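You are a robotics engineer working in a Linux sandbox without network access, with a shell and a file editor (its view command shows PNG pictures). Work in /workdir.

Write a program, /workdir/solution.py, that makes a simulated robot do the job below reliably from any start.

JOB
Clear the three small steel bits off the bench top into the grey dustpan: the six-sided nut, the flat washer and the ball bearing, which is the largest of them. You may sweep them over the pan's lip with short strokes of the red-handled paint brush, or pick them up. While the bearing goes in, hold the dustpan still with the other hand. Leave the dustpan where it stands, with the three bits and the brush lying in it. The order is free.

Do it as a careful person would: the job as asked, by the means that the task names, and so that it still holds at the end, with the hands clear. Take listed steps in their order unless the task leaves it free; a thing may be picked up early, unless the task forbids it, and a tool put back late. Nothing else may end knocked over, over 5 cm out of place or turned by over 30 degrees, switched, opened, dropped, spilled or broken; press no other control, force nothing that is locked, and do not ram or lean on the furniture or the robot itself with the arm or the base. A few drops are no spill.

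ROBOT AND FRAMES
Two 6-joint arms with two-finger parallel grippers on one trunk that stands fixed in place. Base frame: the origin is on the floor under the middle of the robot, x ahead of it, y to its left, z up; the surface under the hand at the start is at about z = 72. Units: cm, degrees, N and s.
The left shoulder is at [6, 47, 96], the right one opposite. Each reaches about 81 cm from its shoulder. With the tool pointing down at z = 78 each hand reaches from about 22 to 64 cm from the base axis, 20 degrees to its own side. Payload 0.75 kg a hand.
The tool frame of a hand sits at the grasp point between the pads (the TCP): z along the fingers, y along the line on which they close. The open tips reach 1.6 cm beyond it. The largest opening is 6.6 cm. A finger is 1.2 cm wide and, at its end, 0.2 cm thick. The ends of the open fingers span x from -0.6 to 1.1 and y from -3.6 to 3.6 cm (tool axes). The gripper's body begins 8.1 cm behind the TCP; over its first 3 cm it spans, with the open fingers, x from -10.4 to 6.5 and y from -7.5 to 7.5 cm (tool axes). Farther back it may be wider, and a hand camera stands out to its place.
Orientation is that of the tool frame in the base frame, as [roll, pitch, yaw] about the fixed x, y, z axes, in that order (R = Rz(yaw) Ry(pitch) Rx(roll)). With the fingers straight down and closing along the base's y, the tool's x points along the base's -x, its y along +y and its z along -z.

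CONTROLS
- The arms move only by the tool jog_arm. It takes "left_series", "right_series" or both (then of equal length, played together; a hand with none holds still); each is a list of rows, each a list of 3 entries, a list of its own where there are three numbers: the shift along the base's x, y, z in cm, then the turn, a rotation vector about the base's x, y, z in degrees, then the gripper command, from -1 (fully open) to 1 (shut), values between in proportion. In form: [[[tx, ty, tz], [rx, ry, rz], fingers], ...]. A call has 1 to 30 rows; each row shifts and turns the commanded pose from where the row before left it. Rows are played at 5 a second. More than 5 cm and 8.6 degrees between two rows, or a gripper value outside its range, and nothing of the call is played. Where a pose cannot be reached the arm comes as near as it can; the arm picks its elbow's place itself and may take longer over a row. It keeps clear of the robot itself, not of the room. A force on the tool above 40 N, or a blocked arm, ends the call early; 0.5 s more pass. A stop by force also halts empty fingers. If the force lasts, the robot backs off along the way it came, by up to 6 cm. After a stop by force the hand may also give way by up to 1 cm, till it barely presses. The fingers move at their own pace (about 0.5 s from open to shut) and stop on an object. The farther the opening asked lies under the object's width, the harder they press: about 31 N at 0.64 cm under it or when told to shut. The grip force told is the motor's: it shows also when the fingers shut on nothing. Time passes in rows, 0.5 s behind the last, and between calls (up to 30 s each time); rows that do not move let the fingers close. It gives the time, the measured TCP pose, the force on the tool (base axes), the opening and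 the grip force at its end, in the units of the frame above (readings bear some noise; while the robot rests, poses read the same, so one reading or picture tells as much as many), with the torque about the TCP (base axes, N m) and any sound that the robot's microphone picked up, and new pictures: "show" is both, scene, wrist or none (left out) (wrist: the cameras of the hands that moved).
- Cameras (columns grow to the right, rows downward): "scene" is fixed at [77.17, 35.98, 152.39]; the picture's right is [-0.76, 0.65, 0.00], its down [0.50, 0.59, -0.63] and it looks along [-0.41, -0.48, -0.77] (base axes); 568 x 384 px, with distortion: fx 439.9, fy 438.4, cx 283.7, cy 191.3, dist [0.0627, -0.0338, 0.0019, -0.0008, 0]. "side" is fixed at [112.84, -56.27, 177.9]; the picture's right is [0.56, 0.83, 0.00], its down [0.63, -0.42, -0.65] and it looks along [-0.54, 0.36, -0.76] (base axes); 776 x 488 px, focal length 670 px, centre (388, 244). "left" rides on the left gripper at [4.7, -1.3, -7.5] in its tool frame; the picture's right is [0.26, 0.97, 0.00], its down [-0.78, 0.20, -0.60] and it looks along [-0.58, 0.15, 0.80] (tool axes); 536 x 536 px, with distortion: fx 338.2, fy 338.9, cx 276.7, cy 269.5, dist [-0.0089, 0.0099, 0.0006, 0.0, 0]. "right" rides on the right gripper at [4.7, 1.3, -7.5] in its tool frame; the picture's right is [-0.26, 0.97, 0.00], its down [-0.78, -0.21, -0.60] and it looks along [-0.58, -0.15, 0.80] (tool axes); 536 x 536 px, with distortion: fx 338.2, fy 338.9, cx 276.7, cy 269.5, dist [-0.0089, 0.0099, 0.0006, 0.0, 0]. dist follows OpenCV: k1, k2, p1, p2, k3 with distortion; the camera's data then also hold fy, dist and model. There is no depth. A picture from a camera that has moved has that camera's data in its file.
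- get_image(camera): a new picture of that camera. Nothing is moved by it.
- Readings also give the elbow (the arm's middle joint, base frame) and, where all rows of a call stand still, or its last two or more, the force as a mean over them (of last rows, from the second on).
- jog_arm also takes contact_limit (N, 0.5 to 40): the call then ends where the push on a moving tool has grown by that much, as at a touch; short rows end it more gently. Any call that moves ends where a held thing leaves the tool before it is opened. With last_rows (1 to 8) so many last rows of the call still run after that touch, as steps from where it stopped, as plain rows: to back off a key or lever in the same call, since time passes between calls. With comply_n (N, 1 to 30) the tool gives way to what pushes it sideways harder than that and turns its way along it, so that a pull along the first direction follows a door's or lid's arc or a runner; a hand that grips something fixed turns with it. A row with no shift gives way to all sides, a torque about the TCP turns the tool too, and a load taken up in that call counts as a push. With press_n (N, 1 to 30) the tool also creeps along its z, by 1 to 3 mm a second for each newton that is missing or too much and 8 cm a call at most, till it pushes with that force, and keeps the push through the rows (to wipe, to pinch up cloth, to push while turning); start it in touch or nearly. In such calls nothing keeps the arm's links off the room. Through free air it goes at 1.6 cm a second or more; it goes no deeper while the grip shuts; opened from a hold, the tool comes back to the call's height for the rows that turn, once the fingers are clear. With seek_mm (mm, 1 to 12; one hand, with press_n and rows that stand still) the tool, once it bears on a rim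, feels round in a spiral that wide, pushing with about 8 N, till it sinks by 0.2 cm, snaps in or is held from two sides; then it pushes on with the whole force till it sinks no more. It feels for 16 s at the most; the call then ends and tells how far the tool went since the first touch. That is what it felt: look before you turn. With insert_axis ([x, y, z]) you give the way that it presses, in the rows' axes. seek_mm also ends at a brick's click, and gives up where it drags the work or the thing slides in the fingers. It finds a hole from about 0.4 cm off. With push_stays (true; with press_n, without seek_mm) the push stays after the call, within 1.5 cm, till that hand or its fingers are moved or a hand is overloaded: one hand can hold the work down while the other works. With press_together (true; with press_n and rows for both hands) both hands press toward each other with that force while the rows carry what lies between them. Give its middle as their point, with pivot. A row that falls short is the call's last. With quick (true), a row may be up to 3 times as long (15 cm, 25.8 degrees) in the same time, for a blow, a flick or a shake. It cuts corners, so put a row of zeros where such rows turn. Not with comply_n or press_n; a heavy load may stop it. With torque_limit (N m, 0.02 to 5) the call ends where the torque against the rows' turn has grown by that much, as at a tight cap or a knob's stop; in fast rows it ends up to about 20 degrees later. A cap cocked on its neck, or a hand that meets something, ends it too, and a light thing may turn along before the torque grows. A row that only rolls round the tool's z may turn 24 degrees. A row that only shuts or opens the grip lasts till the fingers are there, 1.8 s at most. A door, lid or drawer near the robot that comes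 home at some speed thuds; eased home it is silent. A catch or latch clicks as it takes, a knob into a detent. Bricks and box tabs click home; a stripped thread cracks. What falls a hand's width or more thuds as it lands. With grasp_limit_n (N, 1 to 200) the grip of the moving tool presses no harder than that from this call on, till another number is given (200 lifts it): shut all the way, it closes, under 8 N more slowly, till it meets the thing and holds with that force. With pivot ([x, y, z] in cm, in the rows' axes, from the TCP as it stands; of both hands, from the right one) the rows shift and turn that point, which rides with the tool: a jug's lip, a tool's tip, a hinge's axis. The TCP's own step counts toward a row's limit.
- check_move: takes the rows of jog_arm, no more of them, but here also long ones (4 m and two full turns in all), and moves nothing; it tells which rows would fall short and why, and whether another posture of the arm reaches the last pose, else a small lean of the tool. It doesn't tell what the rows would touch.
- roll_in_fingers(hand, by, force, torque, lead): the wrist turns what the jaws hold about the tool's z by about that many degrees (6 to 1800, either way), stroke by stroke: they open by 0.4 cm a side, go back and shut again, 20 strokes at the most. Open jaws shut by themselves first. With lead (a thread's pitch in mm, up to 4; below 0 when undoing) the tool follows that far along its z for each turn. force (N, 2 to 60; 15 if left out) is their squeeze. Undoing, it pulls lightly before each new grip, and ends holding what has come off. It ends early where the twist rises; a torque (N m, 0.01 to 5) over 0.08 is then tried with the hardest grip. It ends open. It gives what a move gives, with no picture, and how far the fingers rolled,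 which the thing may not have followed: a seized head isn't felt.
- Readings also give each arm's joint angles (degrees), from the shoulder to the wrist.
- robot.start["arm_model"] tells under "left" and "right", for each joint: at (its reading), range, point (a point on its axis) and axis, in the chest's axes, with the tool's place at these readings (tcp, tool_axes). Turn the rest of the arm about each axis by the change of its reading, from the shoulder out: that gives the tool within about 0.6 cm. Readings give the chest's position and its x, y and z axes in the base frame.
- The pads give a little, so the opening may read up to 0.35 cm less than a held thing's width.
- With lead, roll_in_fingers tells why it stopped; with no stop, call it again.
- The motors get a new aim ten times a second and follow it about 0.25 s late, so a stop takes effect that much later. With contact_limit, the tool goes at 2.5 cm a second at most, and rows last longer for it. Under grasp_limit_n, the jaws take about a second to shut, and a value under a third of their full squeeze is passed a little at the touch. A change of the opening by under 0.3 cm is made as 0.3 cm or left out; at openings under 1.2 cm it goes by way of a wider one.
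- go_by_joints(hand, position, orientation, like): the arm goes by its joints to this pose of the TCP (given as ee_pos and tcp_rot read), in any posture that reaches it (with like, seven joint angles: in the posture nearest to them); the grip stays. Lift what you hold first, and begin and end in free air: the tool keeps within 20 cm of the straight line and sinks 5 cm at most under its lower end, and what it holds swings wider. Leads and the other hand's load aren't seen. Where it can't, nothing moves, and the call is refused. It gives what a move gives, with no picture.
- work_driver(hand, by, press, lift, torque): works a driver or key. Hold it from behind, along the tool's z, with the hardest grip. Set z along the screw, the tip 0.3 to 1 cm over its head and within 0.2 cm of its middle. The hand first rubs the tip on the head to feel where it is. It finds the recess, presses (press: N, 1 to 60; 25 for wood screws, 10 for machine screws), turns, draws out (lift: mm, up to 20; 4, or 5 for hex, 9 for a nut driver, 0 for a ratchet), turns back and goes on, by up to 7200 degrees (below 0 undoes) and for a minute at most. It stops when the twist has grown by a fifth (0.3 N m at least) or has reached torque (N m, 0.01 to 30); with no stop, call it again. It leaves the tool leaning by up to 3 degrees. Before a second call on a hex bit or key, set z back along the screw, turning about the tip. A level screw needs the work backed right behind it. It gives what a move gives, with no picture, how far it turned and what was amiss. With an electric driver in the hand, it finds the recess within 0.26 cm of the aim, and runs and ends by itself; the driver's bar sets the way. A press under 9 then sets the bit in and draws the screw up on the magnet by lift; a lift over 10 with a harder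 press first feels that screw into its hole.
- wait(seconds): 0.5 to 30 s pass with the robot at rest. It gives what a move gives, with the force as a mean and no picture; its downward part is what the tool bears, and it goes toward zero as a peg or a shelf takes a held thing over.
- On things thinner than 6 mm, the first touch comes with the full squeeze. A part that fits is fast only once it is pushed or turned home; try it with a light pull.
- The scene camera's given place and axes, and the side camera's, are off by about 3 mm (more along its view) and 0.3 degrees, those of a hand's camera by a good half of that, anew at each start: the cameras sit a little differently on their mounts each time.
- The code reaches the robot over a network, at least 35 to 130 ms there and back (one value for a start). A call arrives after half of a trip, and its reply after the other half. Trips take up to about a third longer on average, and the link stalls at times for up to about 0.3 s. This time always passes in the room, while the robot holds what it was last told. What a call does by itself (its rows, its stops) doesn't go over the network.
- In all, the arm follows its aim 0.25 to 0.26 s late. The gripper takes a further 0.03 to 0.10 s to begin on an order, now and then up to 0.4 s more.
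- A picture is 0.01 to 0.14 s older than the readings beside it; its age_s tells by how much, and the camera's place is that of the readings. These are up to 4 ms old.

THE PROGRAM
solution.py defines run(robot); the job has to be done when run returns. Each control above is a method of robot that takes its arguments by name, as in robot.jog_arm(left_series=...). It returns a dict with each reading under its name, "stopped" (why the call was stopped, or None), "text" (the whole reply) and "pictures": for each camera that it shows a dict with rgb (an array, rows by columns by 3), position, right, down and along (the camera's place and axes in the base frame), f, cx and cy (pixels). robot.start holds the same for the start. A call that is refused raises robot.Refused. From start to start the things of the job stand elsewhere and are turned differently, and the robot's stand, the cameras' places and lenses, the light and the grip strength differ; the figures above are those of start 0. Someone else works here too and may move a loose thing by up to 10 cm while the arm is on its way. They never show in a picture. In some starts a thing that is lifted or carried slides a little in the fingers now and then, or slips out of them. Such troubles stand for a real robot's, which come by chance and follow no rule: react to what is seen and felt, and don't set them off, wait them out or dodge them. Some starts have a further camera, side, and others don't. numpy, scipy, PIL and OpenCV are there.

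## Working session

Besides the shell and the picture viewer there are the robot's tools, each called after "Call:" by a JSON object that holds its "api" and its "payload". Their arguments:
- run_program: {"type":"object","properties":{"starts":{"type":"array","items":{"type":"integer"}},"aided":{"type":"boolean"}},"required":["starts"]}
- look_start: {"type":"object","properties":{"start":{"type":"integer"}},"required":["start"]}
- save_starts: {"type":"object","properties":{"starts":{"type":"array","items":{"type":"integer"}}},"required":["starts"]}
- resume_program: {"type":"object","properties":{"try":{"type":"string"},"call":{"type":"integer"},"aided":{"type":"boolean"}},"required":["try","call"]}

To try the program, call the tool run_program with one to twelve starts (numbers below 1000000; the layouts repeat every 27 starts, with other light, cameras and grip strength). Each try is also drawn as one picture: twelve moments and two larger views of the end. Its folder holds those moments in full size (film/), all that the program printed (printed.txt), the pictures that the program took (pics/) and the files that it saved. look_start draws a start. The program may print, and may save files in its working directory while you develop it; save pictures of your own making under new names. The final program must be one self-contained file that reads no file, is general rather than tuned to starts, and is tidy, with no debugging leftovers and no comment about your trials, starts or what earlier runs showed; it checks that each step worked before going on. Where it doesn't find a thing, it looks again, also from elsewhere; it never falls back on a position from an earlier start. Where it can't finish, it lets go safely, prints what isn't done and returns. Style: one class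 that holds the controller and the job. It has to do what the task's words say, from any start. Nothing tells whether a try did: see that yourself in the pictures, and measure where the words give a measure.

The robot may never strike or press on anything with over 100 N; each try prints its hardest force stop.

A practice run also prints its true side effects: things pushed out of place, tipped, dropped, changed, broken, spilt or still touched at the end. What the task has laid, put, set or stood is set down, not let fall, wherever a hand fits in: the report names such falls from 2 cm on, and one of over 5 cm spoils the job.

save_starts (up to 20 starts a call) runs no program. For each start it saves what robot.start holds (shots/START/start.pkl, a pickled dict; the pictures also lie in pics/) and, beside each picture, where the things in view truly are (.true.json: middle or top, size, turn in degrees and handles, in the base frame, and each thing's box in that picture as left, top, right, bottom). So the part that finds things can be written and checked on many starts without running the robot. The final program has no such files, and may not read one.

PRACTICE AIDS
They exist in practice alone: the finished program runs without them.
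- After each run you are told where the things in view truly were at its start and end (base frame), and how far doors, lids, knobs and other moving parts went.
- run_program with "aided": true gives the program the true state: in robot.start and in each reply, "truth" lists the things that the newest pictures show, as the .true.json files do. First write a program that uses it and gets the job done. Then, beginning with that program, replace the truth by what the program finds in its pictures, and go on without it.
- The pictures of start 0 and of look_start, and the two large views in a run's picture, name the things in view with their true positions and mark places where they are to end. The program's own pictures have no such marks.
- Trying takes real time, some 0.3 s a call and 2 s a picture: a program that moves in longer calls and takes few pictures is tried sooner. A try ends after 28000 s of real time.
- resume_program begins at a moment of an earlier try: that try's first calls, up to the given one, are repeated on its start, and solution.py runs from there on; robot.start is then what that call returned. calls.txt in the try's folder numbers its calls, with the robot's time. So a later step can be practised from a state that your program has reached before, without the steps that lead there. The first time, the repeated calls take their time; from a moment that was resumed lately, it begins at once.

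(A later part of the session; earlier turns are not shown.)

View /workdir/v/a.png

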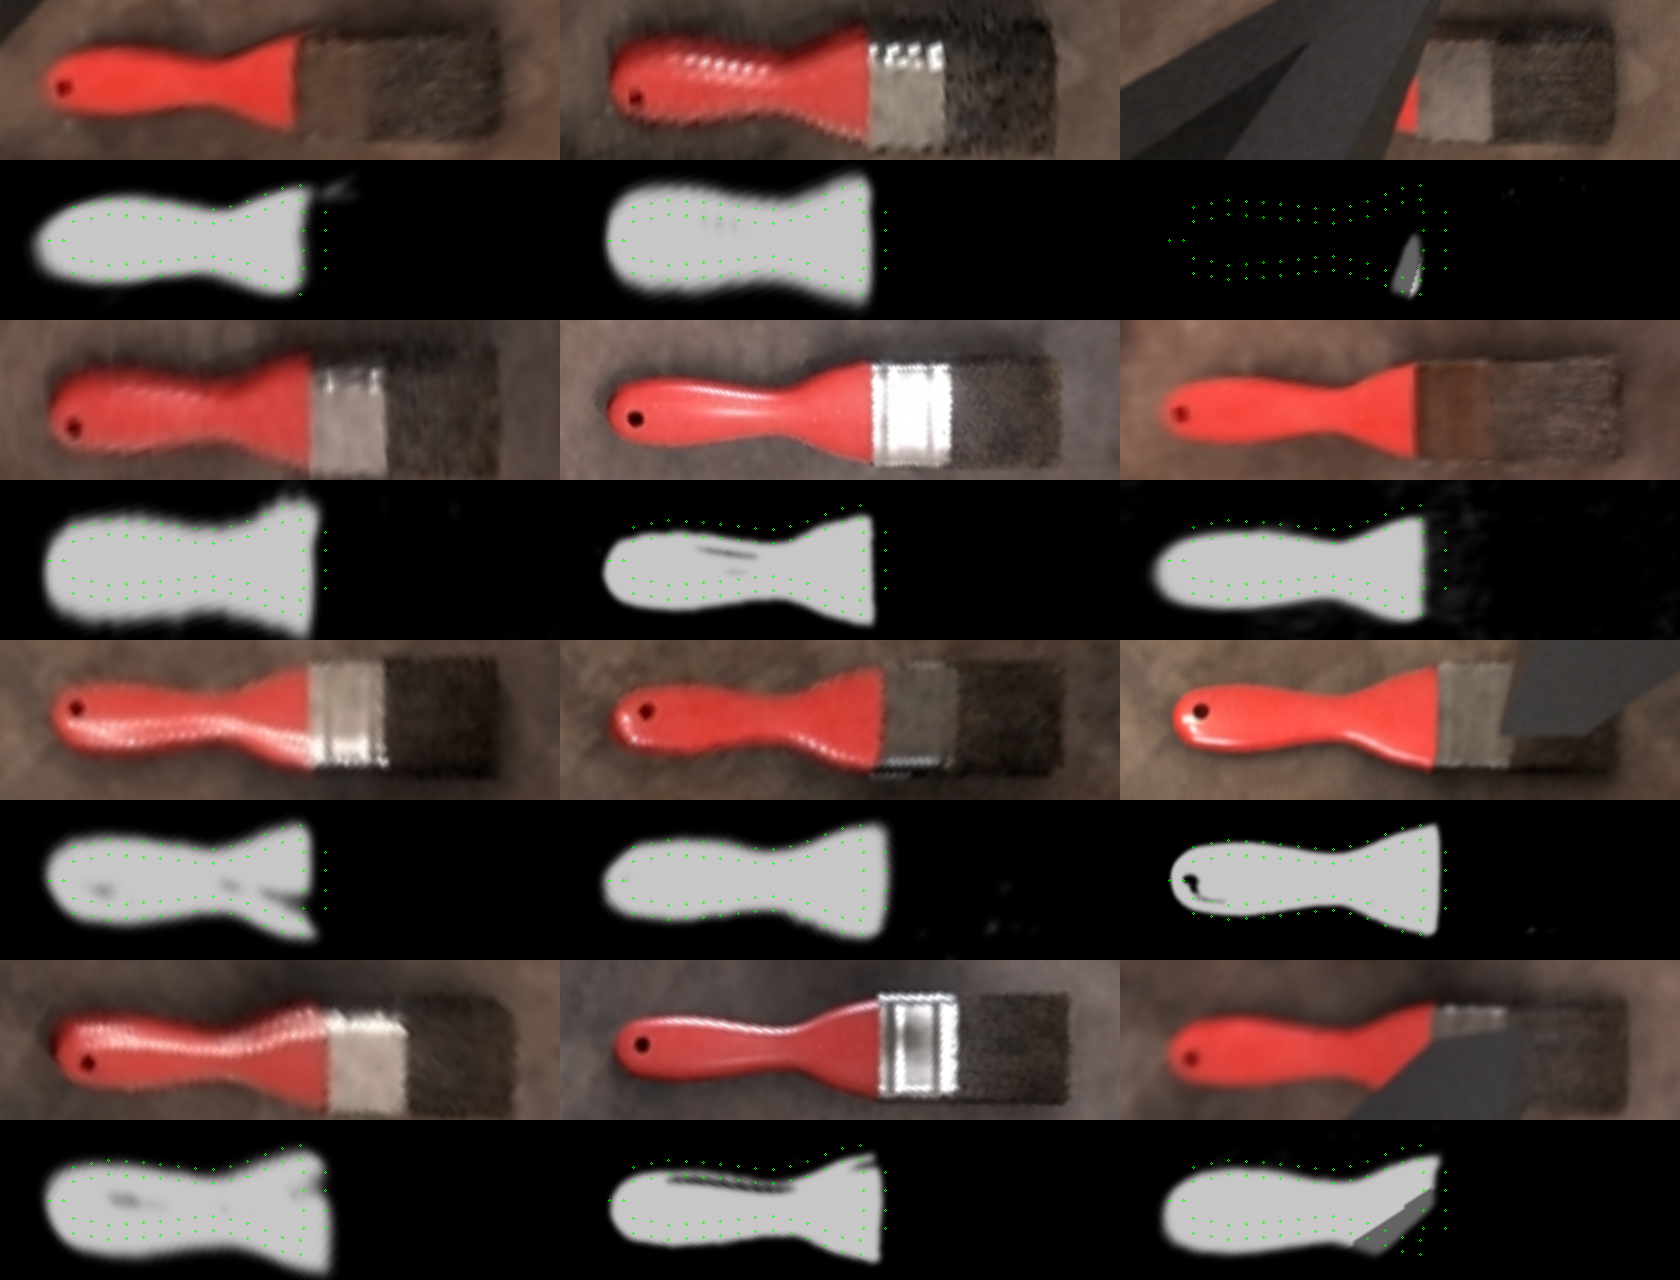

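```bash
cd /workdir && ls && cat src/a_head.py
```

```text
avg.py
fin0.py
kin0.py
lib0.py
mont.py
o1.txt
o2.txt
pics
reg0.py
runs
shots
solution.py
src
start0
t2.py
t_vis.py
tbl.py
v
"""Clears the nut, the washer and the ball bearing into the dustpan and lays the brush in with them.

Lengths are in cm and angles in radians, unless they are marked as degrees. A thing's pose is
(x, y, yaw) on the bench; a hand's pose is a position and a rotation matrix.
"""
from types import SimpleNamespace

import cv2
import numpy as np
from scipy.optimize import least_squares
from scipy.spatial.transform import Rotation

BENCH = 72.0
UP = np.array([0.0, 0.0, 1.0])
DOWN = np.diag([-1.0, 1.0, -1.0])

# The map of the bench top, on which pictures are compared.
CELL = 0.2
MAP = np.stack(np.meshgrid(np.arange(14, 90, CELL), np.arange(-62, 62, CELL), [BENCH], indexing="ij"), -1)[:, :, 0]

# The gripper, in tool axes: the middle of the fingertips' end, and the largest opening.
TIP = np.array([0.33, 0.0, 1.6])
OPEN = 6.6

# The dustpan, in its own axes: x runs from the handle to the lip, heights count from the bench.
PAN_BACK, PAN_FLOOR_END, PAN_LIP, PAN_SIDE, PAN_FLOOR = -4.3, 12.5, 17.15, 12.1, 0.3
WALL_X, WALL_TOP = (PAN_BACK, 1.5, PAN_LIP), (5.2, 5.2, 0.7)
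HANDLE_X, HANDLE_TOP, HANDLE_HALF = (-17.15, PAN_BACK), (6.4, 5.3), 1.15

# The brush, in its own axes: x runs from the handle's end to the bristles.
BRUSH_X = (-11.1, -10.3, -8.5, -6.0, -3.5, -2.0, 0.0, 1.6, 11.0)
BRUSH_HALF = (0.3, 1.2, 1.55, 1.35, 1.05, 1.3, 2.1, 2.4, 2.6)
BRUSH_RED_END, BRUSH_THICK = 1.6, 1.7

# The bits: outer radius, radius of the hole, height.
BITS = {"bearing": (1.75, 0.76, 1.1), "washer": (1.2, 0.53, 0.25), "nut": (0.87, 0.43, 0.8)}


# ---------------------------------------------------------------- geometry

def turn(axis, angle):
    """Rotation matrices about the axis 0, 1 or 2, for any array of angles."""
    angle = np.asarray(angle, float)
    i, j = (axis + 1) % 3, (axis + 2) % 3
    out = np.zeros(angle.shape + (3, 3))
    out[..., axis, axis] = 1
    out[..., i, i] = out[..., j, j] = np.cos(angle)
    out[..., j, i] = np.sin(angle)
    out[..., i, j] = -np.sin(angle)
    return out


def matrix(rotvec):
    return Rotation.from_rotvec(rotvec).as_matrix()


def rotvec(rot):
    return Rotation.from_matrix(rot).as_rotvec()


def wrap(angle):
    return (angle + np.pi) % (2 * np.pi) - np.pi


def length(vectors):
    return np.linalg.norm(vectors, axis=-1)


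def grid(*axes):
    """All combinations of the axes' values, one a row."""
    return np.stack(np.meshgrid(*axes, indexing="ij"), -1).reshape(-1, len(axes)).astype(float)


def to_base(poses, points):
    """Points (n, 3) of a thing that lies at poses (..., 3), in the base frame: (..., n, 3)."""
    poses = np.asarray(poses, float)
    origin = poses * [1, 1, 0] + BENCH * UP
    return np.asarray(points, float) @ np.swapaxes(turn(2, poses[..., 2]), -1, -2) + origin[..., None, :]


def to_thing(pose, points):
    """Points of the base frame in the axes of a thing that lies at the pose."""
    return (points - [pose[0], pose[1], BENCH]) @ turn(2, pose[2])


def outline(lines, spacing):
    """Points along straight lines, and the lines' direction at each."""
    points, ways = [], []
    for a, b in np.asarray(lines, float):
        n = max(2, int(length(b - a) / spacing))
        points.append(a + (np.arange(n)[:, None] + 0.5) / n * (b - a))
        ways.append(np.tile((b - a) / length(b - a), (n, 1)))
    return np.vstack(points), np.vstack(ways)


def mirrored(lines):
    return np.concatenate([lines, np.asarray(lines) * [1, -1, 1]])


def climb(score, start, steps):
    """The best point of ever finer grids round the start, and its score; steps holds (step, count) pairs."""
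    best, value = np.asarray(start, float), 0.0
    for step, count in steps:
        points = best + grid(*[np.arange(-count, count + 1) * s if s else [0] for s in step])
        values = score(points, step[0])
        best, value = points[values.argmax()], values.max()
    return best, value
```

```bash
cd /workdir && cat src/b_vision.py && cat t_vis.py lib0.py mont.py
```

```text
# ---------------------------------------------------------------- pictures

def blur(image, sigma):
    return cv2.GaussianBlur(image, (0, 0), sigma)


def make_view(picture):
    """A picture with its camera; 'seen' marks the pixels that show the room and not the fingers."""
    rgb = np.asarray(picture["rgb"], np.float32)
    return SimpleNamespace(
        rgb=rgb, seen=np.ones(rgb.shape[:2], np.float32), fields={},
        pos=np.array(picture["position"], float),
        axes=matrix(rotvec([picture["right"], picture["down"], picture["along"]])),
        focal=np.array([picture["f"], picture.get("fy", picture["f"])]),
        centre=np.array([picture["cx"], picture["cy"]]), dist=picture.get("dist", np.zeros(5)))


def shifted(view, about, error):
    """The view with its camera shifted by error[:3] and turned by error[3:] about a point."""
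    rot = matrix(error[3:])
    moved = dict(pos=about + error[:3] + rot @ (view.pos - about), axes=view.axes @ rot.T)
    return SimpleNamespace(**{**vars(view), **moved})


def project(view, points):
    local = (points - view.pos) @ view.axes.T
    depth = np.maximum(local[..., 2], 0.01)
    x, y = local[..., 0] / depth, local[..., 1] / depth
    k1, k2, p1, p2 = view.dist[:4]
    r2 = np.minimum(x * x + y * y, 1.6)
    gain = 1 + k1 * r2 + k2 * r2 * r2
    u = x * gain + 2 * p1 * x * y + p2 * (r2 + 2 * x * x)
    v = y * gain + p1 * (r2 + 2 * y * y) + 2 * p2 * x * y
    return np.clip(np.stack([u, v], -1) * view.focal + view.centre, -9000, 9000).astype(np.float32)


def sample(image, pixels):
    """The image's values at pixels (k, n, 2); zero outside the picture."""
    return cv2.remap(image, pixels, None, cv2.INTER_LINEAR)


def pixels_for(view, place, size):
    """How many pixels a size measures at a place on the bench."""
    return size * view.focal[0] / length(view.pos - [place[0], place[1], BENCH])


def top_view(view, places):
    """The picture redrawn on a square-celled grid of places, and which of them it shows."""
    pixels = project(view, places)
    seen = sample(view.seen, pixels)
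    middle = np.median(places[seen > 0.5], 0) if seen.max() > 0.5 else view.pos
    fine = pixels_for(view, middle, length(places[1, 0] - places[0, 0]))
    smooth = blur(view.rgb, np.clip(0.45 * fine, 0.3, 6))
    top = cv2.remap(smooth, pixels, None, cv2.INTER_CUBIC, borderMode=cv2.BORDER_REPLICATE)
    return np.maximum(top, 0), (seen > 0.99).astype(np.float32)


def edge_tensor(image, sigma, softness):
    """Edges of brightness and of colour: their strength (below 1) along twice their angle, as two channels."""
    smooth = blur(np.log(image + 8), sigma)
    gx, gy = (cv2.Sobel(smooth, -1, i, 1 - i) * sigma / 8 for i in (1, 0))
    gx, gy = (g + 1.5 * (g - g.mean(2, keepdims=True)) for g in (gx, gy))
    tensor = np.stack([(gx * gx - gy * gy).sum(2), (2 * gx * gy).sum(2)], -1)
    size = np.sqrt(length(tensor))[..., None]
    return tensor / ((size + softness) * size + 1e-9)


def field(view, kind, sigma):
    """The picture's edges, or how red it is (-1 to 1), smoothed over about sigma pixels."""
    sigma = float(2 ** (np.round(2 * np.log2(np.clip(sigma, 0.7, 16))) / 2))
    if (kind, sigma) not in view.fields:
        if kind == "red":
            red, green, blue = np.moveaxis(np.log(blur(view.rgb, 0.6) + 8), 2, 0)
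            value = blur(np.clip((red - green - np.abs(green - blue) - 0.27) / 0.13, -1, 1), sigma)
        elif sigma > 2:
            value = blur(field(view, kind, 2), np.sqrt(sigma ** 2 - 4)) * np.sqrt(sigma / 2)
        else:
            value = edge_tensor(view.rgb, sigma, 0.08)
        view.fields[kind, sigma] = value.astype(np.float32)
    return view.fields[kind, sigma]


def edge_match(view, points, ways, sigma):
    """How well an edge runs along its way at each point (k, n, 3), and whether the point is seen."""
    pixels = project(view, points)
    dx, dy = np.moveaxis(project(view, points + 0.05 * ways) - pixels, -1, 0)
    found = sample(field(view, "edge", sigma), pixels)
    match = (found[..., 0] * (dy * dy - dx * dx) - found[..., 1] * 2 * dx * dy) / (dx * dx + dy * dy + 1e-9)
    return match, sample(view.seen, pixels)


def seen_mean(parts, least):
    """The mean of (values, seen) pairs over their seen points, of which a share of 'least' is expected."""
    total = sum((values * seen).sum(-1) for values, seen in parts)
    count = sum(seen.sum(-1) for _, seen in parts)
    return total / np.maximum(count, least * parts[0][1].shape[-1])


def edge_score(views, shape, poses, tolerance, least):
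    """How well the outline of a thing at each of the poses lies on edges of the views."""
    points, ways = to_base(poses, shape[0]), shape[1] @ np.swapaxes(turn(2, poses[:, 2]), 1, 2)
    place = poses.mean(0)
    return seen_mean([edge_match(v, points, ways, pixels_for(v, place, tolerance)) for v in views], least)


def peaks(poses, values, count, apart):
    """The best poses that differ from each other in place or in turn, with their values."""
    values, found = values.copy(), []
    while len(found) < count and values.max(initial=0) > 0:
        best = poses[values.argmax()]
        found.append((best, values.max()))
        values[(length(poses[:, :2] - best[:2]) < apart) & (np.abs(wrap(poses[:, 2] - best[2])) < 0.7)] = 0
    return found


# ---------------------------------------------------------------- where a hand and its camera truly are

FINGER_EDGES = outline(mirrored([
    [(0.84, OPEN / 2 + 0.14, 1.59), (1.37, OPEN / 2 + 1.23, -0.91)],
    [(0.84, OPEN / 2, 1.59), (-0.11, OPEN / 2, 1.59)],
    [(-0.11, OPEN / 2, 1.59), (-0.67, OPEN / 2, -1.41)]]), 0.08)


def mount_offset(view, pos, rot):
    """How far the camera sits from its given place, in tool axes, by the outline of the open fingers."""
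    points, ways = FINGER_EDGES

    def score(offsets, step):
        shown = pos + (points - offsets[:, None]) @ rot.T
        return edge_match(view, shown, ways @ rot.T, 2.8 if step > 0.1 else 1)[0].mean(1)

    return climb(score, np.zeros(3), [((0.12,) * 3, 7), ((0.05,) * 3, 3), ((0.02,) * 3, 2)])


def hide_fingers(view, pos, rot, width):
    for side in (-1, 1):
        corners = [(0.36 + x * (0.55 + 0.22 * back), side * (width / 2 + y), 1.68 - back)
                   for back in (0, 7) for x in (-1, 1) for y in (-0.07, 0.25 + 0.48 * back)]
        corners += [(x, side * (width / 2 + y), -6.6) for x in (-3.2, 2.0) for y in (-0.2, 3.5)]
        pixels = project(view, pos + np.array(corners) @ rot.T)
        cv2.fillConvexPoly(view.seen, cv2.convexHull(pixels.astype(np.int32)), 0)


def bench_texture(view):
    """The blotches of the bench top on the map, and the cells where the view shows them well."""
    top, seen = top_view(view, MAP)
    grey = np.log(top.mean(2) + 6)
    bold = (np.abs(blur(grey, 1) - blur(grey, 4)) > 0.17) | (top.min(2) > 245) | (seen == 0)
    good = cv2.erode((~bold).astype(np.float32), np.ones((7, 7)))
    good *= length(MAP - view.pos) < 2.6 * (view.pos[2] - BENCH)

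    def mean(image, sigma):
        return blur(image * good, sigma) / (blur(good, sigma) + 1e-3)

    texture = (mean(grey, 1) - mean(grey, 6)) * good
    return np.clip(texture / (np.sqrt(mean(texture ** 2, 12)) + 0.012), -2.5, 2.5), good


def match_patches(own, known, half, search, thin):
    """Patches of one bench texture that show in another: their places in both, and their likeness."""
    (texture, good), (other, other_good) = ([a[::thin, ::thin] for a in pair] for pair in (own, known))
    size, rim = (2 * half + 1,) * 2, half + search
    usable = (cv2.blur(good, size) * cv2.blur(other_good, size) > 0.7)[half:-half, half:-half]
    stride = max(3, int(np.sqrt(usable.sum() / 250)))
    other = np.pad(other, search)
    found = []
    for i, j in np.argwhere(usable[::stride, ::stride]) * stride:
        window = other[i:i + 2 * rim + 1, j:j + 2 * rim + 1]
        like = cv2.matchTemplate(window, texture[i:i + size[0], j:j + size[0]], cv2.TM_CCORR_NORMED)
        _, best, _, (b, a) = cv2.minMaxLoc(like)
        if best > 0.35 and 0 < min(a, b) and max(a, b) < 2 * search:
            lines = like[a - 1:a + 2, b], like[a, b - 1:b + 2]
            fine = [0.5 * (p - r) / min(p + r - 2 * q, -1e-6) for p, q, r in lines]
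            place = MAP[(i + half) * thin, (j + half) * thin, :2]
            found.append([*place, *(place + CELL * thin * (np.add([a, b], fine) - search)), best])
    found = np.reshape(found, (-1, 5))
    return found[:, :2].copy(), found[:, 2:4].copy(), found[:, 4]


def register(view, about, known, error):
    """The error of the view's camera that lays its bench texture on the known one; None if that is unsure."""
    for half, search, thin in ((9, 18, 2), (14, 6, 1), (12, 3, 1)):
        guess = shifted(view, about, error)
        own, there, weight = match_patches(bench_texture(guess), known, half, search, thin)
        if len(own) < 20:
            return None
        rays = (np.c_[own, np.full(len(own), BENCH)] - guess.pos) @ guess.axes.T

        def misses(x):
            camera = shifted(view, about, x)
            ways = rays @ camera.axes
            return camera.pos[:2] + ways[:, :2] * (BENCH - camera.pos[2]) / ways[:, 2:] - there

        def residuals(x):
            return np.r_[(misses(x) * weight[:, None]).ravel() / 0.08, x[:3] / 0.8, x[3:] / 0.07]

        if thin > 1:
            agree = cv2.estimateAffine2D(own, there, ransacReprojThreshold=0.7)[1]
            weight = weight * agree.ravel()
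            error = least_squares(residuals, error).x
        error = least_squares(residuals, error, loss="cauchy").x
    fits = length(misses(error)) < 0.3
    spread = np.linalg.eigvalsh(np.cov(own[fits].T))[0] ** 0.5 if fits.sum() > 30 else 0
    sure = fits.mean() > 0.45 and spread > 2.0 and length(error[:3]) < 4 and length(error[3:]) < 0.2
    return error if sure else None


# ---------------------------------------------------------------- the dustpan

PAN_EDGES = outline(mirrored([
    [(PAN_FLOOR_END, 0, PAN_FLOOR), (PAN_FLOOR_END, PAN_SIDE, PAN_FLOOR)],
    [(PAN_LIP, 0, 0.05), (PAN_LIP, PAN_SIDE, 0.05)],
    [(PAN_BACK - 0.1, 1.5, WALL_TOP[0]), (PAN_BACK - 0.1, PAN_SIDE, WALL_TOP[0])],
    [(PAN_BACK, PAN_SIDE + 0.1, WALL_TOP[0]), (WALL_X[1], PAN_SIDE + 0.1, WALL_TOP[1])],
    [(WALL_X[1], PAN_SIDE + 0.1, WALL_TOP[1]), (PAN_LIP, PAN_SIDE + 0.1, WALL_TOP[2])],
    [(-15.5, HANDLE_HALF, 5.5), (-5.5, HANDLE_HALF, 4.5)]]), 0.7)


def fit_pan(views, pose):
    """The dustpan's pose next to a rough one, and how well its edges match (0 to 1)."""
    def score(poses, step):
        return edge_score(views, PAN_EDGES, poses, 0.7 * step, 0.35)

    return climb(score, pose, [((0.5, 0.5, 0.035), 3), ((0.2, 0.2, 0.014), 2), ((0.08, 0.08, 0.005), 3)])


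def find_pan(views):
    """The dustpan's pose anywhere on the bench, and how well its edges match (0 to 1)."""
    levels, thin, half = np.array([0.3, 2.0, 3.6, 5.1]), 3, 37
    maps = []
    for level in levels:
        tops = [top_view(view, MAP + level * UP) for view in views]
        edges = sum(edge_tensor(top, 1, 0.08) * seen[..., None] for top, seen in tops)
        edges /= np.maximum(sum(seen for _, seen in tops), 1)[..., None]
        maps.append(np.pad(blur(edges, 2.5)[::thin, ::thin], ((half, half), (half, half), (0, 0))))
    places = MAP[::thin, ::thin]
    rows, columns = places.shape[:2]
    poses, values = [], []
    for yaw in np.radians(np.arange(-180, 180, 5)):
        total = np.zeros((rows, columns), np.float32)
        for point, way in zip(*(part[::2] @ turn(2, yaw).T for part in PAN_EDGES)):
            i, j = np.round(point[:2] / (CELL * thin)).astype(int) + half
            edges = maps[np.abs(levels - point[2]).argmin()][i:i + rows, j:j + columns]
            total += edges[..., 0] * (way[0] ** 2 - way[1] ** 2) - edges[..., 1] * 2 * way[0] * way[1]
        poses.append([*places.reshape(-1, 3)[total.argmax(), :2], yaw])
        values.append(total.max())
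    fits = [fit_pan(views, pose) for pose, _ in peaks(np.array(poses), np.array(values), 4, 4)]
    return max(fits, key=lambda fit: fit[1], default=(None, 0))


# ---------------------------------------------------------------- the brush

def brush_band(inset):
    """Points round the brush's red handle, at half its height, moved in by the inset."""
    x = np.linspace(-10.3, BRUSH_RED_END - 0.6, 14)
    y = np.interp(x, BRUSH_X, BRUSH_HALF) - inset
    ends = [(BRUSH_X[0] + inset, 0)] * 2 + [(BRUSH_RED_END - 1.5 * inset, y) for y in (-1.4, -0.5, 0.5, 1.4)]
    flat = np.vstack([np.c_[x, y], np.c_[x, -y], ends])
    return np.c_[flat, np.full(len(flat), BRUSH_THICK / 2)]


def brush_score(views, place, tolerance):
    """How well the views show red just inside the handle's outline and none outside; place sets points down."""
    inside, outside = brush_band(1.5 * tolerance), brush_band(-2.5 * tolerance)
    points, parts = place(np.vstack([inside, outside])), []
    for view in views:
        pixels = project(view, points)
        sigma = tolerance * view.focal[0] / length(points.mean((0, 1)) - view.pos)
        red = sample(field(view, "red", sigma), pixels)
        parts.append((red * np.repeat([1, -1], len(inside)), sample(view.seen, pixels)))
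    return seen_mean(parts, 0.45)


def find_brush(views, level=0.0):
    """The pose of the brush, lying at a level above the bench, and how well its handle matches (0 to 1)."""
    def score(poses, step=0.4):
        return brush_score(views, lambda points: to_base(poses, points + level * UP), max(step, 0.18))

    places = MAP[::4, ::4] + (level + BRUSH_THICK / 2) * UP
    red = np.max([sample(field(v, "red", 1) * v.seen, project(v, places)) for v in views], 0) > 0.3
    if not red.any():
        return None, 0
    poses = np.array([(x + reach * np.cos(yaw), y + reach * np.sin(yaw), yaw) for x, y, _ in places[red]
                      for yaw in np.radians(np.arange(-180, 180, 10)) for reach in (0, 8)])
    values = np.concatenate([score(part) for part in np.array_split(poses, len(poses) // 4000 + 1)])
    steps = [((0.4, 0.4, 0.06), 3), ((0.15, 0.15, 0.025), 3), ((0.05, 0.05, 0.008), 3)]
    fits = [climb(score, pose, steps) for pose, _ in peaks(poses, values, 4, 4)]
    return max(fits, key=lambda fit: fit[1], default=(None, 0))


# ---------------------------------------------------------------- the bits

def ring_scores(view, name, places):
    """How much each of a grid of places looks like the middle of the bit's underside, and where that shows."""
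    outer, hole, height = BITS[name]
    cell = length(places[1, 0] - places[0, 0])
    top, seen = top_view(view, places + height * UP)
    tensor = edge_tensor(top, 0.9, 0.04) * seen[..., None]
    half = int((outer + 1) / cell)
    row, column = np.mgrid[-half:half + 1, -half:half + 1] * cell
    radius, angle = np.hypot(row, column), 2 * np.arctan2(row, column)

    def ring(size):
        weight = np.exp(-0.5 * ((radius - size) / max(0.6 * cell, 0.04)) ** 2)
        weight /= weight.sum()
        parts = [cv2.filter2D(tensor[..., i], -1, weight * wave(angle)) for i, wave in enumerate((np.cos, np.sin))]
        return np.maximum(sum(parts), 0) / np.maximum(cv2.filter2D(seen, -1, weight), 0.7)

    beyond = np.maximum(ring(outer + 0.5), ring(outer + 0.8))
    return (ring(outer) ** 2 * ring(hole)) ** (1 / 3) - np.maximum(beyond - 0.15, 0), seen

import sys,time
exec(open('src/a_head.py').read()+open('src/b_vision.py').read())
from lib0 import load,truth
np.set_printoptions(precision=1,suppress=True,linewidth=200)
def tp(t): return np.array([*t['centre'][:2],np.radians(t['yaw'])])
def d(a,b): 
    if a is None: return None
    e=a-b;e[2]=np.degrees(wrap(e[2]));return e
def views(st):
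    v=make_view(st['pictures']['scene']);known=bench_texture(v);V={'scene':v};o=''
    for h in('side','left','right'):
        v=make_view(st['pictures'][h]);pos=np.array([45,0,72.])
        if h!='side':
            pos=np.array(st[h+'_ee_pos']);rot=Rotation.from_euler('xyz',st[h+'_tcp_rot'],degrees=True).as_matrix()
            m,sc=mount_offset(v,pos,rot);v.pos=v.pos+rot@m;hide_fingers(v,pos,rot,6.6);o+=f'm{sc:.2f}'
        e=register(v,pos,known,np.zeros(6))
        if e is not None: V[h]=shifted(v,pos,e)
        o+=' FAIL ' if e is None else f'({length(e[:3]):.1f},{np.degrees(length(e[3:])):.1f}) '
    return V,o
if __name__=='__main__':
  for s in range(int(sys.argv[1]),int(sys.argv[2])):
    st=load(s);T=truth(s);t0=time.time();V,o=views(st);t1=time.time()
    for W in (list(V.values()),[V['scene']]):
        p,sp=find_pan(W);b,sb=find_brush(W)
        o+=f"| pan {d(p,tp(T['dustpan']))} {sp:.2f} br {d(b,tp(T['paint brush']))} {sb:.2f} "
    print(s,o,f'{t1-t0:.1f} {time.time()-t1:.1f}')
import json,pickle,numpy as np,cv2
from scipy.spatial.transform import Rotation as Rot
def load(s): return pickle.load(open(f'shots/{s}/start.pkl','rb'))
def truth(s):
    T={}
    for c in ['scene','side','left','right']:
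        try:
            for t in json.load(open(f'shots/{s}/pics/000_{c}.true.json'))['things']: T[t['name']]=t
        except FileNotFoundError: pass
    return T
def proj(p,P):
    R=np.array([p['right'],p['down'],p['along']]); q=(np.asarray(P,float)-p['position'])@R.T
    z=np.maximum(q[...,2],1e-3);x=q[...,0]/z;y=q[...,1]/z
    d=p.get('dist',np.zeros(5)); r2=np.minimum(x*x+y*y,2); k=1+d[0]*r2+d[1]*r2*r2
    xd=x*k+2*d[2]*x*y+d[3]*(r2+2*x*x); yd=y*k+d[2]*(r2+2*y*y)+2*d[3]*x*y
    return np.stack([p['f']*xd+p['cx'],p.get('fy',p['f'])*yd+p['cy']],-1)
def ortho(p,x0,x1,y0,y1,res,z=72):
    xs=np.arange(x1,x0,-res);ys=np.arange(y1,y0,-res)
    X,Y=np.meshgrid(xs,ys,indexing='ij')
    uv=proj(p,np.stack([X,Y,np.full_like(X,z)],-1)).astype(np.float32)
    return cv2.remap(p['rgb'],uv[...,0],uv[...,1],cv2.INTER_CUBIC)
import sys,cv2,numpy as np
def mont(files,out,cols,w=None,labels=None):
    ims=[cv2.imread(f) if isinstance(f,str) else f for f in files]
    if w: ims=[cv2.resize(i,(w,int(i.shape[0]*w/i.shape[1])),interpolation=cv2.INTER_AREA if w<i.shape[1] else cv2.INTER_CUBIC) for i in ims]
    H=max(i.shape[0] for i in ims);W=max(i.shape[1] for i in ims)
    rows=(len(ims)+cols-1)//cols
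    M=np.zeros((rows*H,cols*W,3),np.uint8)
    for k,i in enumerate(ims):
        i=i.copy()
        if labels: cv2.putText(i,str(labels[k]),(4,16),0,0.55,(0,255,255),2)
        M[k//cols*H:k//cols*H+i.shape[0],k%cols*W:k%cols*W+i.shape[1]]=i
    cv2.imwrite(out,M)
```

View /workdir/start0/pics/000_scene.png

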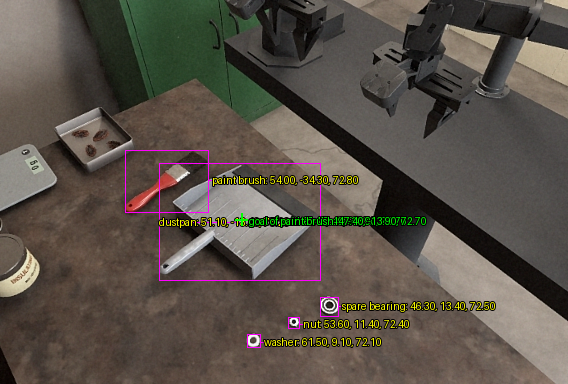

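View /workdir/start0/pics/000_side.png

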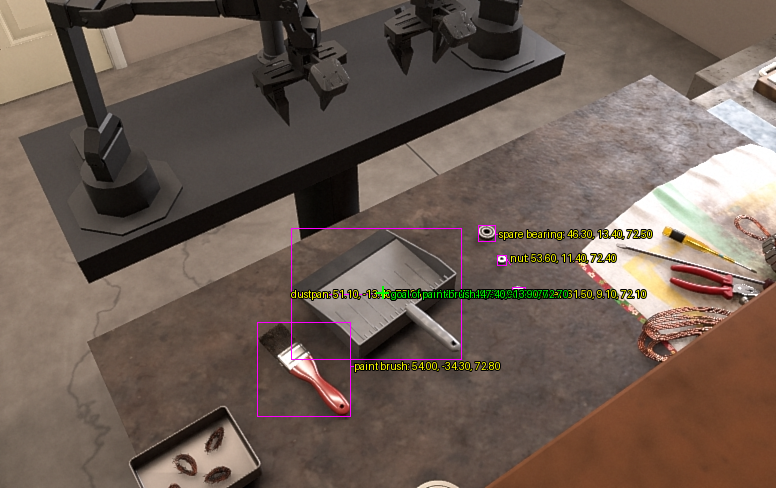

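```bash
cd /workdir && cat kin0.py; cat solution.py; ls runs v; cat runs/003_start4/calls.txt | head -80
```

```text
import numpy as np
from scipy.spatial.transform import Rotation as Rot
from scipy.optimize import least_squares
def fk(m,q,chest):
    R=np.eye(3);t=np.zeros(3)
    for i in range(7):
        if i==2: continue
        Ri=Rot.from_rotvec(np.array(m['axis'][i])*np.radians(q[i]-m['at'][i])).as_matrix()
        p=np.array(m['point'][i]); t=t+R@(p-Ri@p); R=R@Ri
    return R@m['tcp']+t+chest, R@np.array(m['tool_axes']).T
def ik(m,p,R,q0,chest):
    def f(q):
        a,b=fk(m,q,chest); return np.r_[a-p,20*Rot.from_matrix(b@R.T).as_rotvec()]
    return least_squares(f,q0).x
import numpy as np, pickle, time
from scipy.spatial.transform import Rotation as Rot
np.set_printoptions(precision=2,suppress=True,linewidth=200)
LOG=[]
def run(robot):
    st=robot.start
    S={h:{'p':np.array(st[h+'_ee_pos']),'R':Rot.from_euler('xyz',st[h+'_tcp_rot'],degrees=True),'g':-1} for h in ('left','right')}
    def go(tag,h,p,R,g=None,step=3,show='none',**k):
        s=S[h]
        if g is not None: s['g']=g
        d=np.array(p)-s['p']; w=(R*s['R'].inv()).as_rotvec(degrees=True)
        n=int(max(1,np.ceil(np.linalg.norm(d)/step),np.ceil(np.linalg.norm(w)/7)))
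        r=robot.jog_arm(**{h+'_series':[[list(d/n),list(w/n),s['g']]]*n},show=show,**k)
        s['p']=np.array(p,float);s['R']=R
        print(tag,h,np.array(r[h+'_ee_pos'])-s['p'],r['stopped'],[l for l in r['text'].split('\n') if 'short' in l])
        LOG.append((tag,r,h,s['p'],R)); return r
    def pic(tag,c):
        LOG.append((tag,robot.get_image(camera=c),c,None,None))
    D=Rot.from_euler('xyz',[180,0,180],degrees=True)
    Z=lambda a:Rot.from_euler('z',a,degrees=True)
    Y=lambda a:Rot.from_euler('y',a,degrees=True)
    go('l','left',[42,14,96],D)
    go('r','right',[42,-14,100],Z(80)*Y(-50)*D)
    for a in (0,-45,-90,-135,45,90):
        go('l%d'%a,'left',[42,14,96],Z(a)*D); pic('v%d'%a,'right')
    go('l','left',[42,14,96],Z(90)*D,g=1); pic('closed90','right')
    go('l','left',[42,14,96],Z(0)*D,g=1); pic('closed0','right')
    go('r','right',[35,-30,100],D)
    for g in (1,0.6,0.3,0,-0.3,-0.6,-1):
        go('g%s'%g,'left',[48,0,85],D,g=g,show='wrist')
    go('l','left',[35,24,90],D)
    s=S['left']
    for yaw in (0,-45,-90,45,90,):
      for tilt in (0,15):
        out=[]
        for x in (28,26,24,22,20):
            R=Y(tilt)*Z(yaw)*D
            w=(R*s['R'].inv()).as_rotvec(degrees=True)
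            r=robot.check_move(left_series=[[[0,0,-16.4],list(w),-1],[[x-35,0,0],[0,0,0],-1]])
            out.append(r['text'][:200])
        print(yaw,tilt,[o[:20] for o in out[:-1]],out[-1])
    pickle.dump([('start',st)]+LOG,open('log.pkl','wb'))
runs:
003_start4
004_start2

v:
a.png
b.png
c.png
1 2.2 s jog_arm
2 3.8 s wait
3 4.6 s jog_arm
4 5.3 s jog_arm
5 6.5 s jog_arm
6 7.5 s jog_arm
7 8.3 s jog_arm
8 9.1 s jog_arm
9 9.8 s jog_arm
10 10.6 s jog_arm
11 11.4 s jog_arm
12 12.2 s jog_arm
13 12.9 s jog_arm
14 13.7 s jog_arm
15 14.5 s jog_arm
16 15.2 s jog_arm
17 16.0 s jog_arm
18 16.8 s jog_arm
19 17.6 s jog_arm
20 18.3 s jog_arm
21 19.1 s jog_arm
22 19.9 s jog_arm
23 20.7 s jog_arm
24 21.4 s jog_arm
25 22.2 s jog_arm
26 23.0 s jog_arm
27 23.8 s jog_arm
28 24.6 s jog_arm
29 25.5 s jog_arm
30 26.5 s jog_arm
31 27.5 s jog_arm
32 28.5 s jog_arm
33 29.9 s jog_arm
34 31.9 s jog_arm
35 33.3 s jog_arm
36 34.3 s jog_arm
37 34.4 s check_move
38 34.5 s get_image
```

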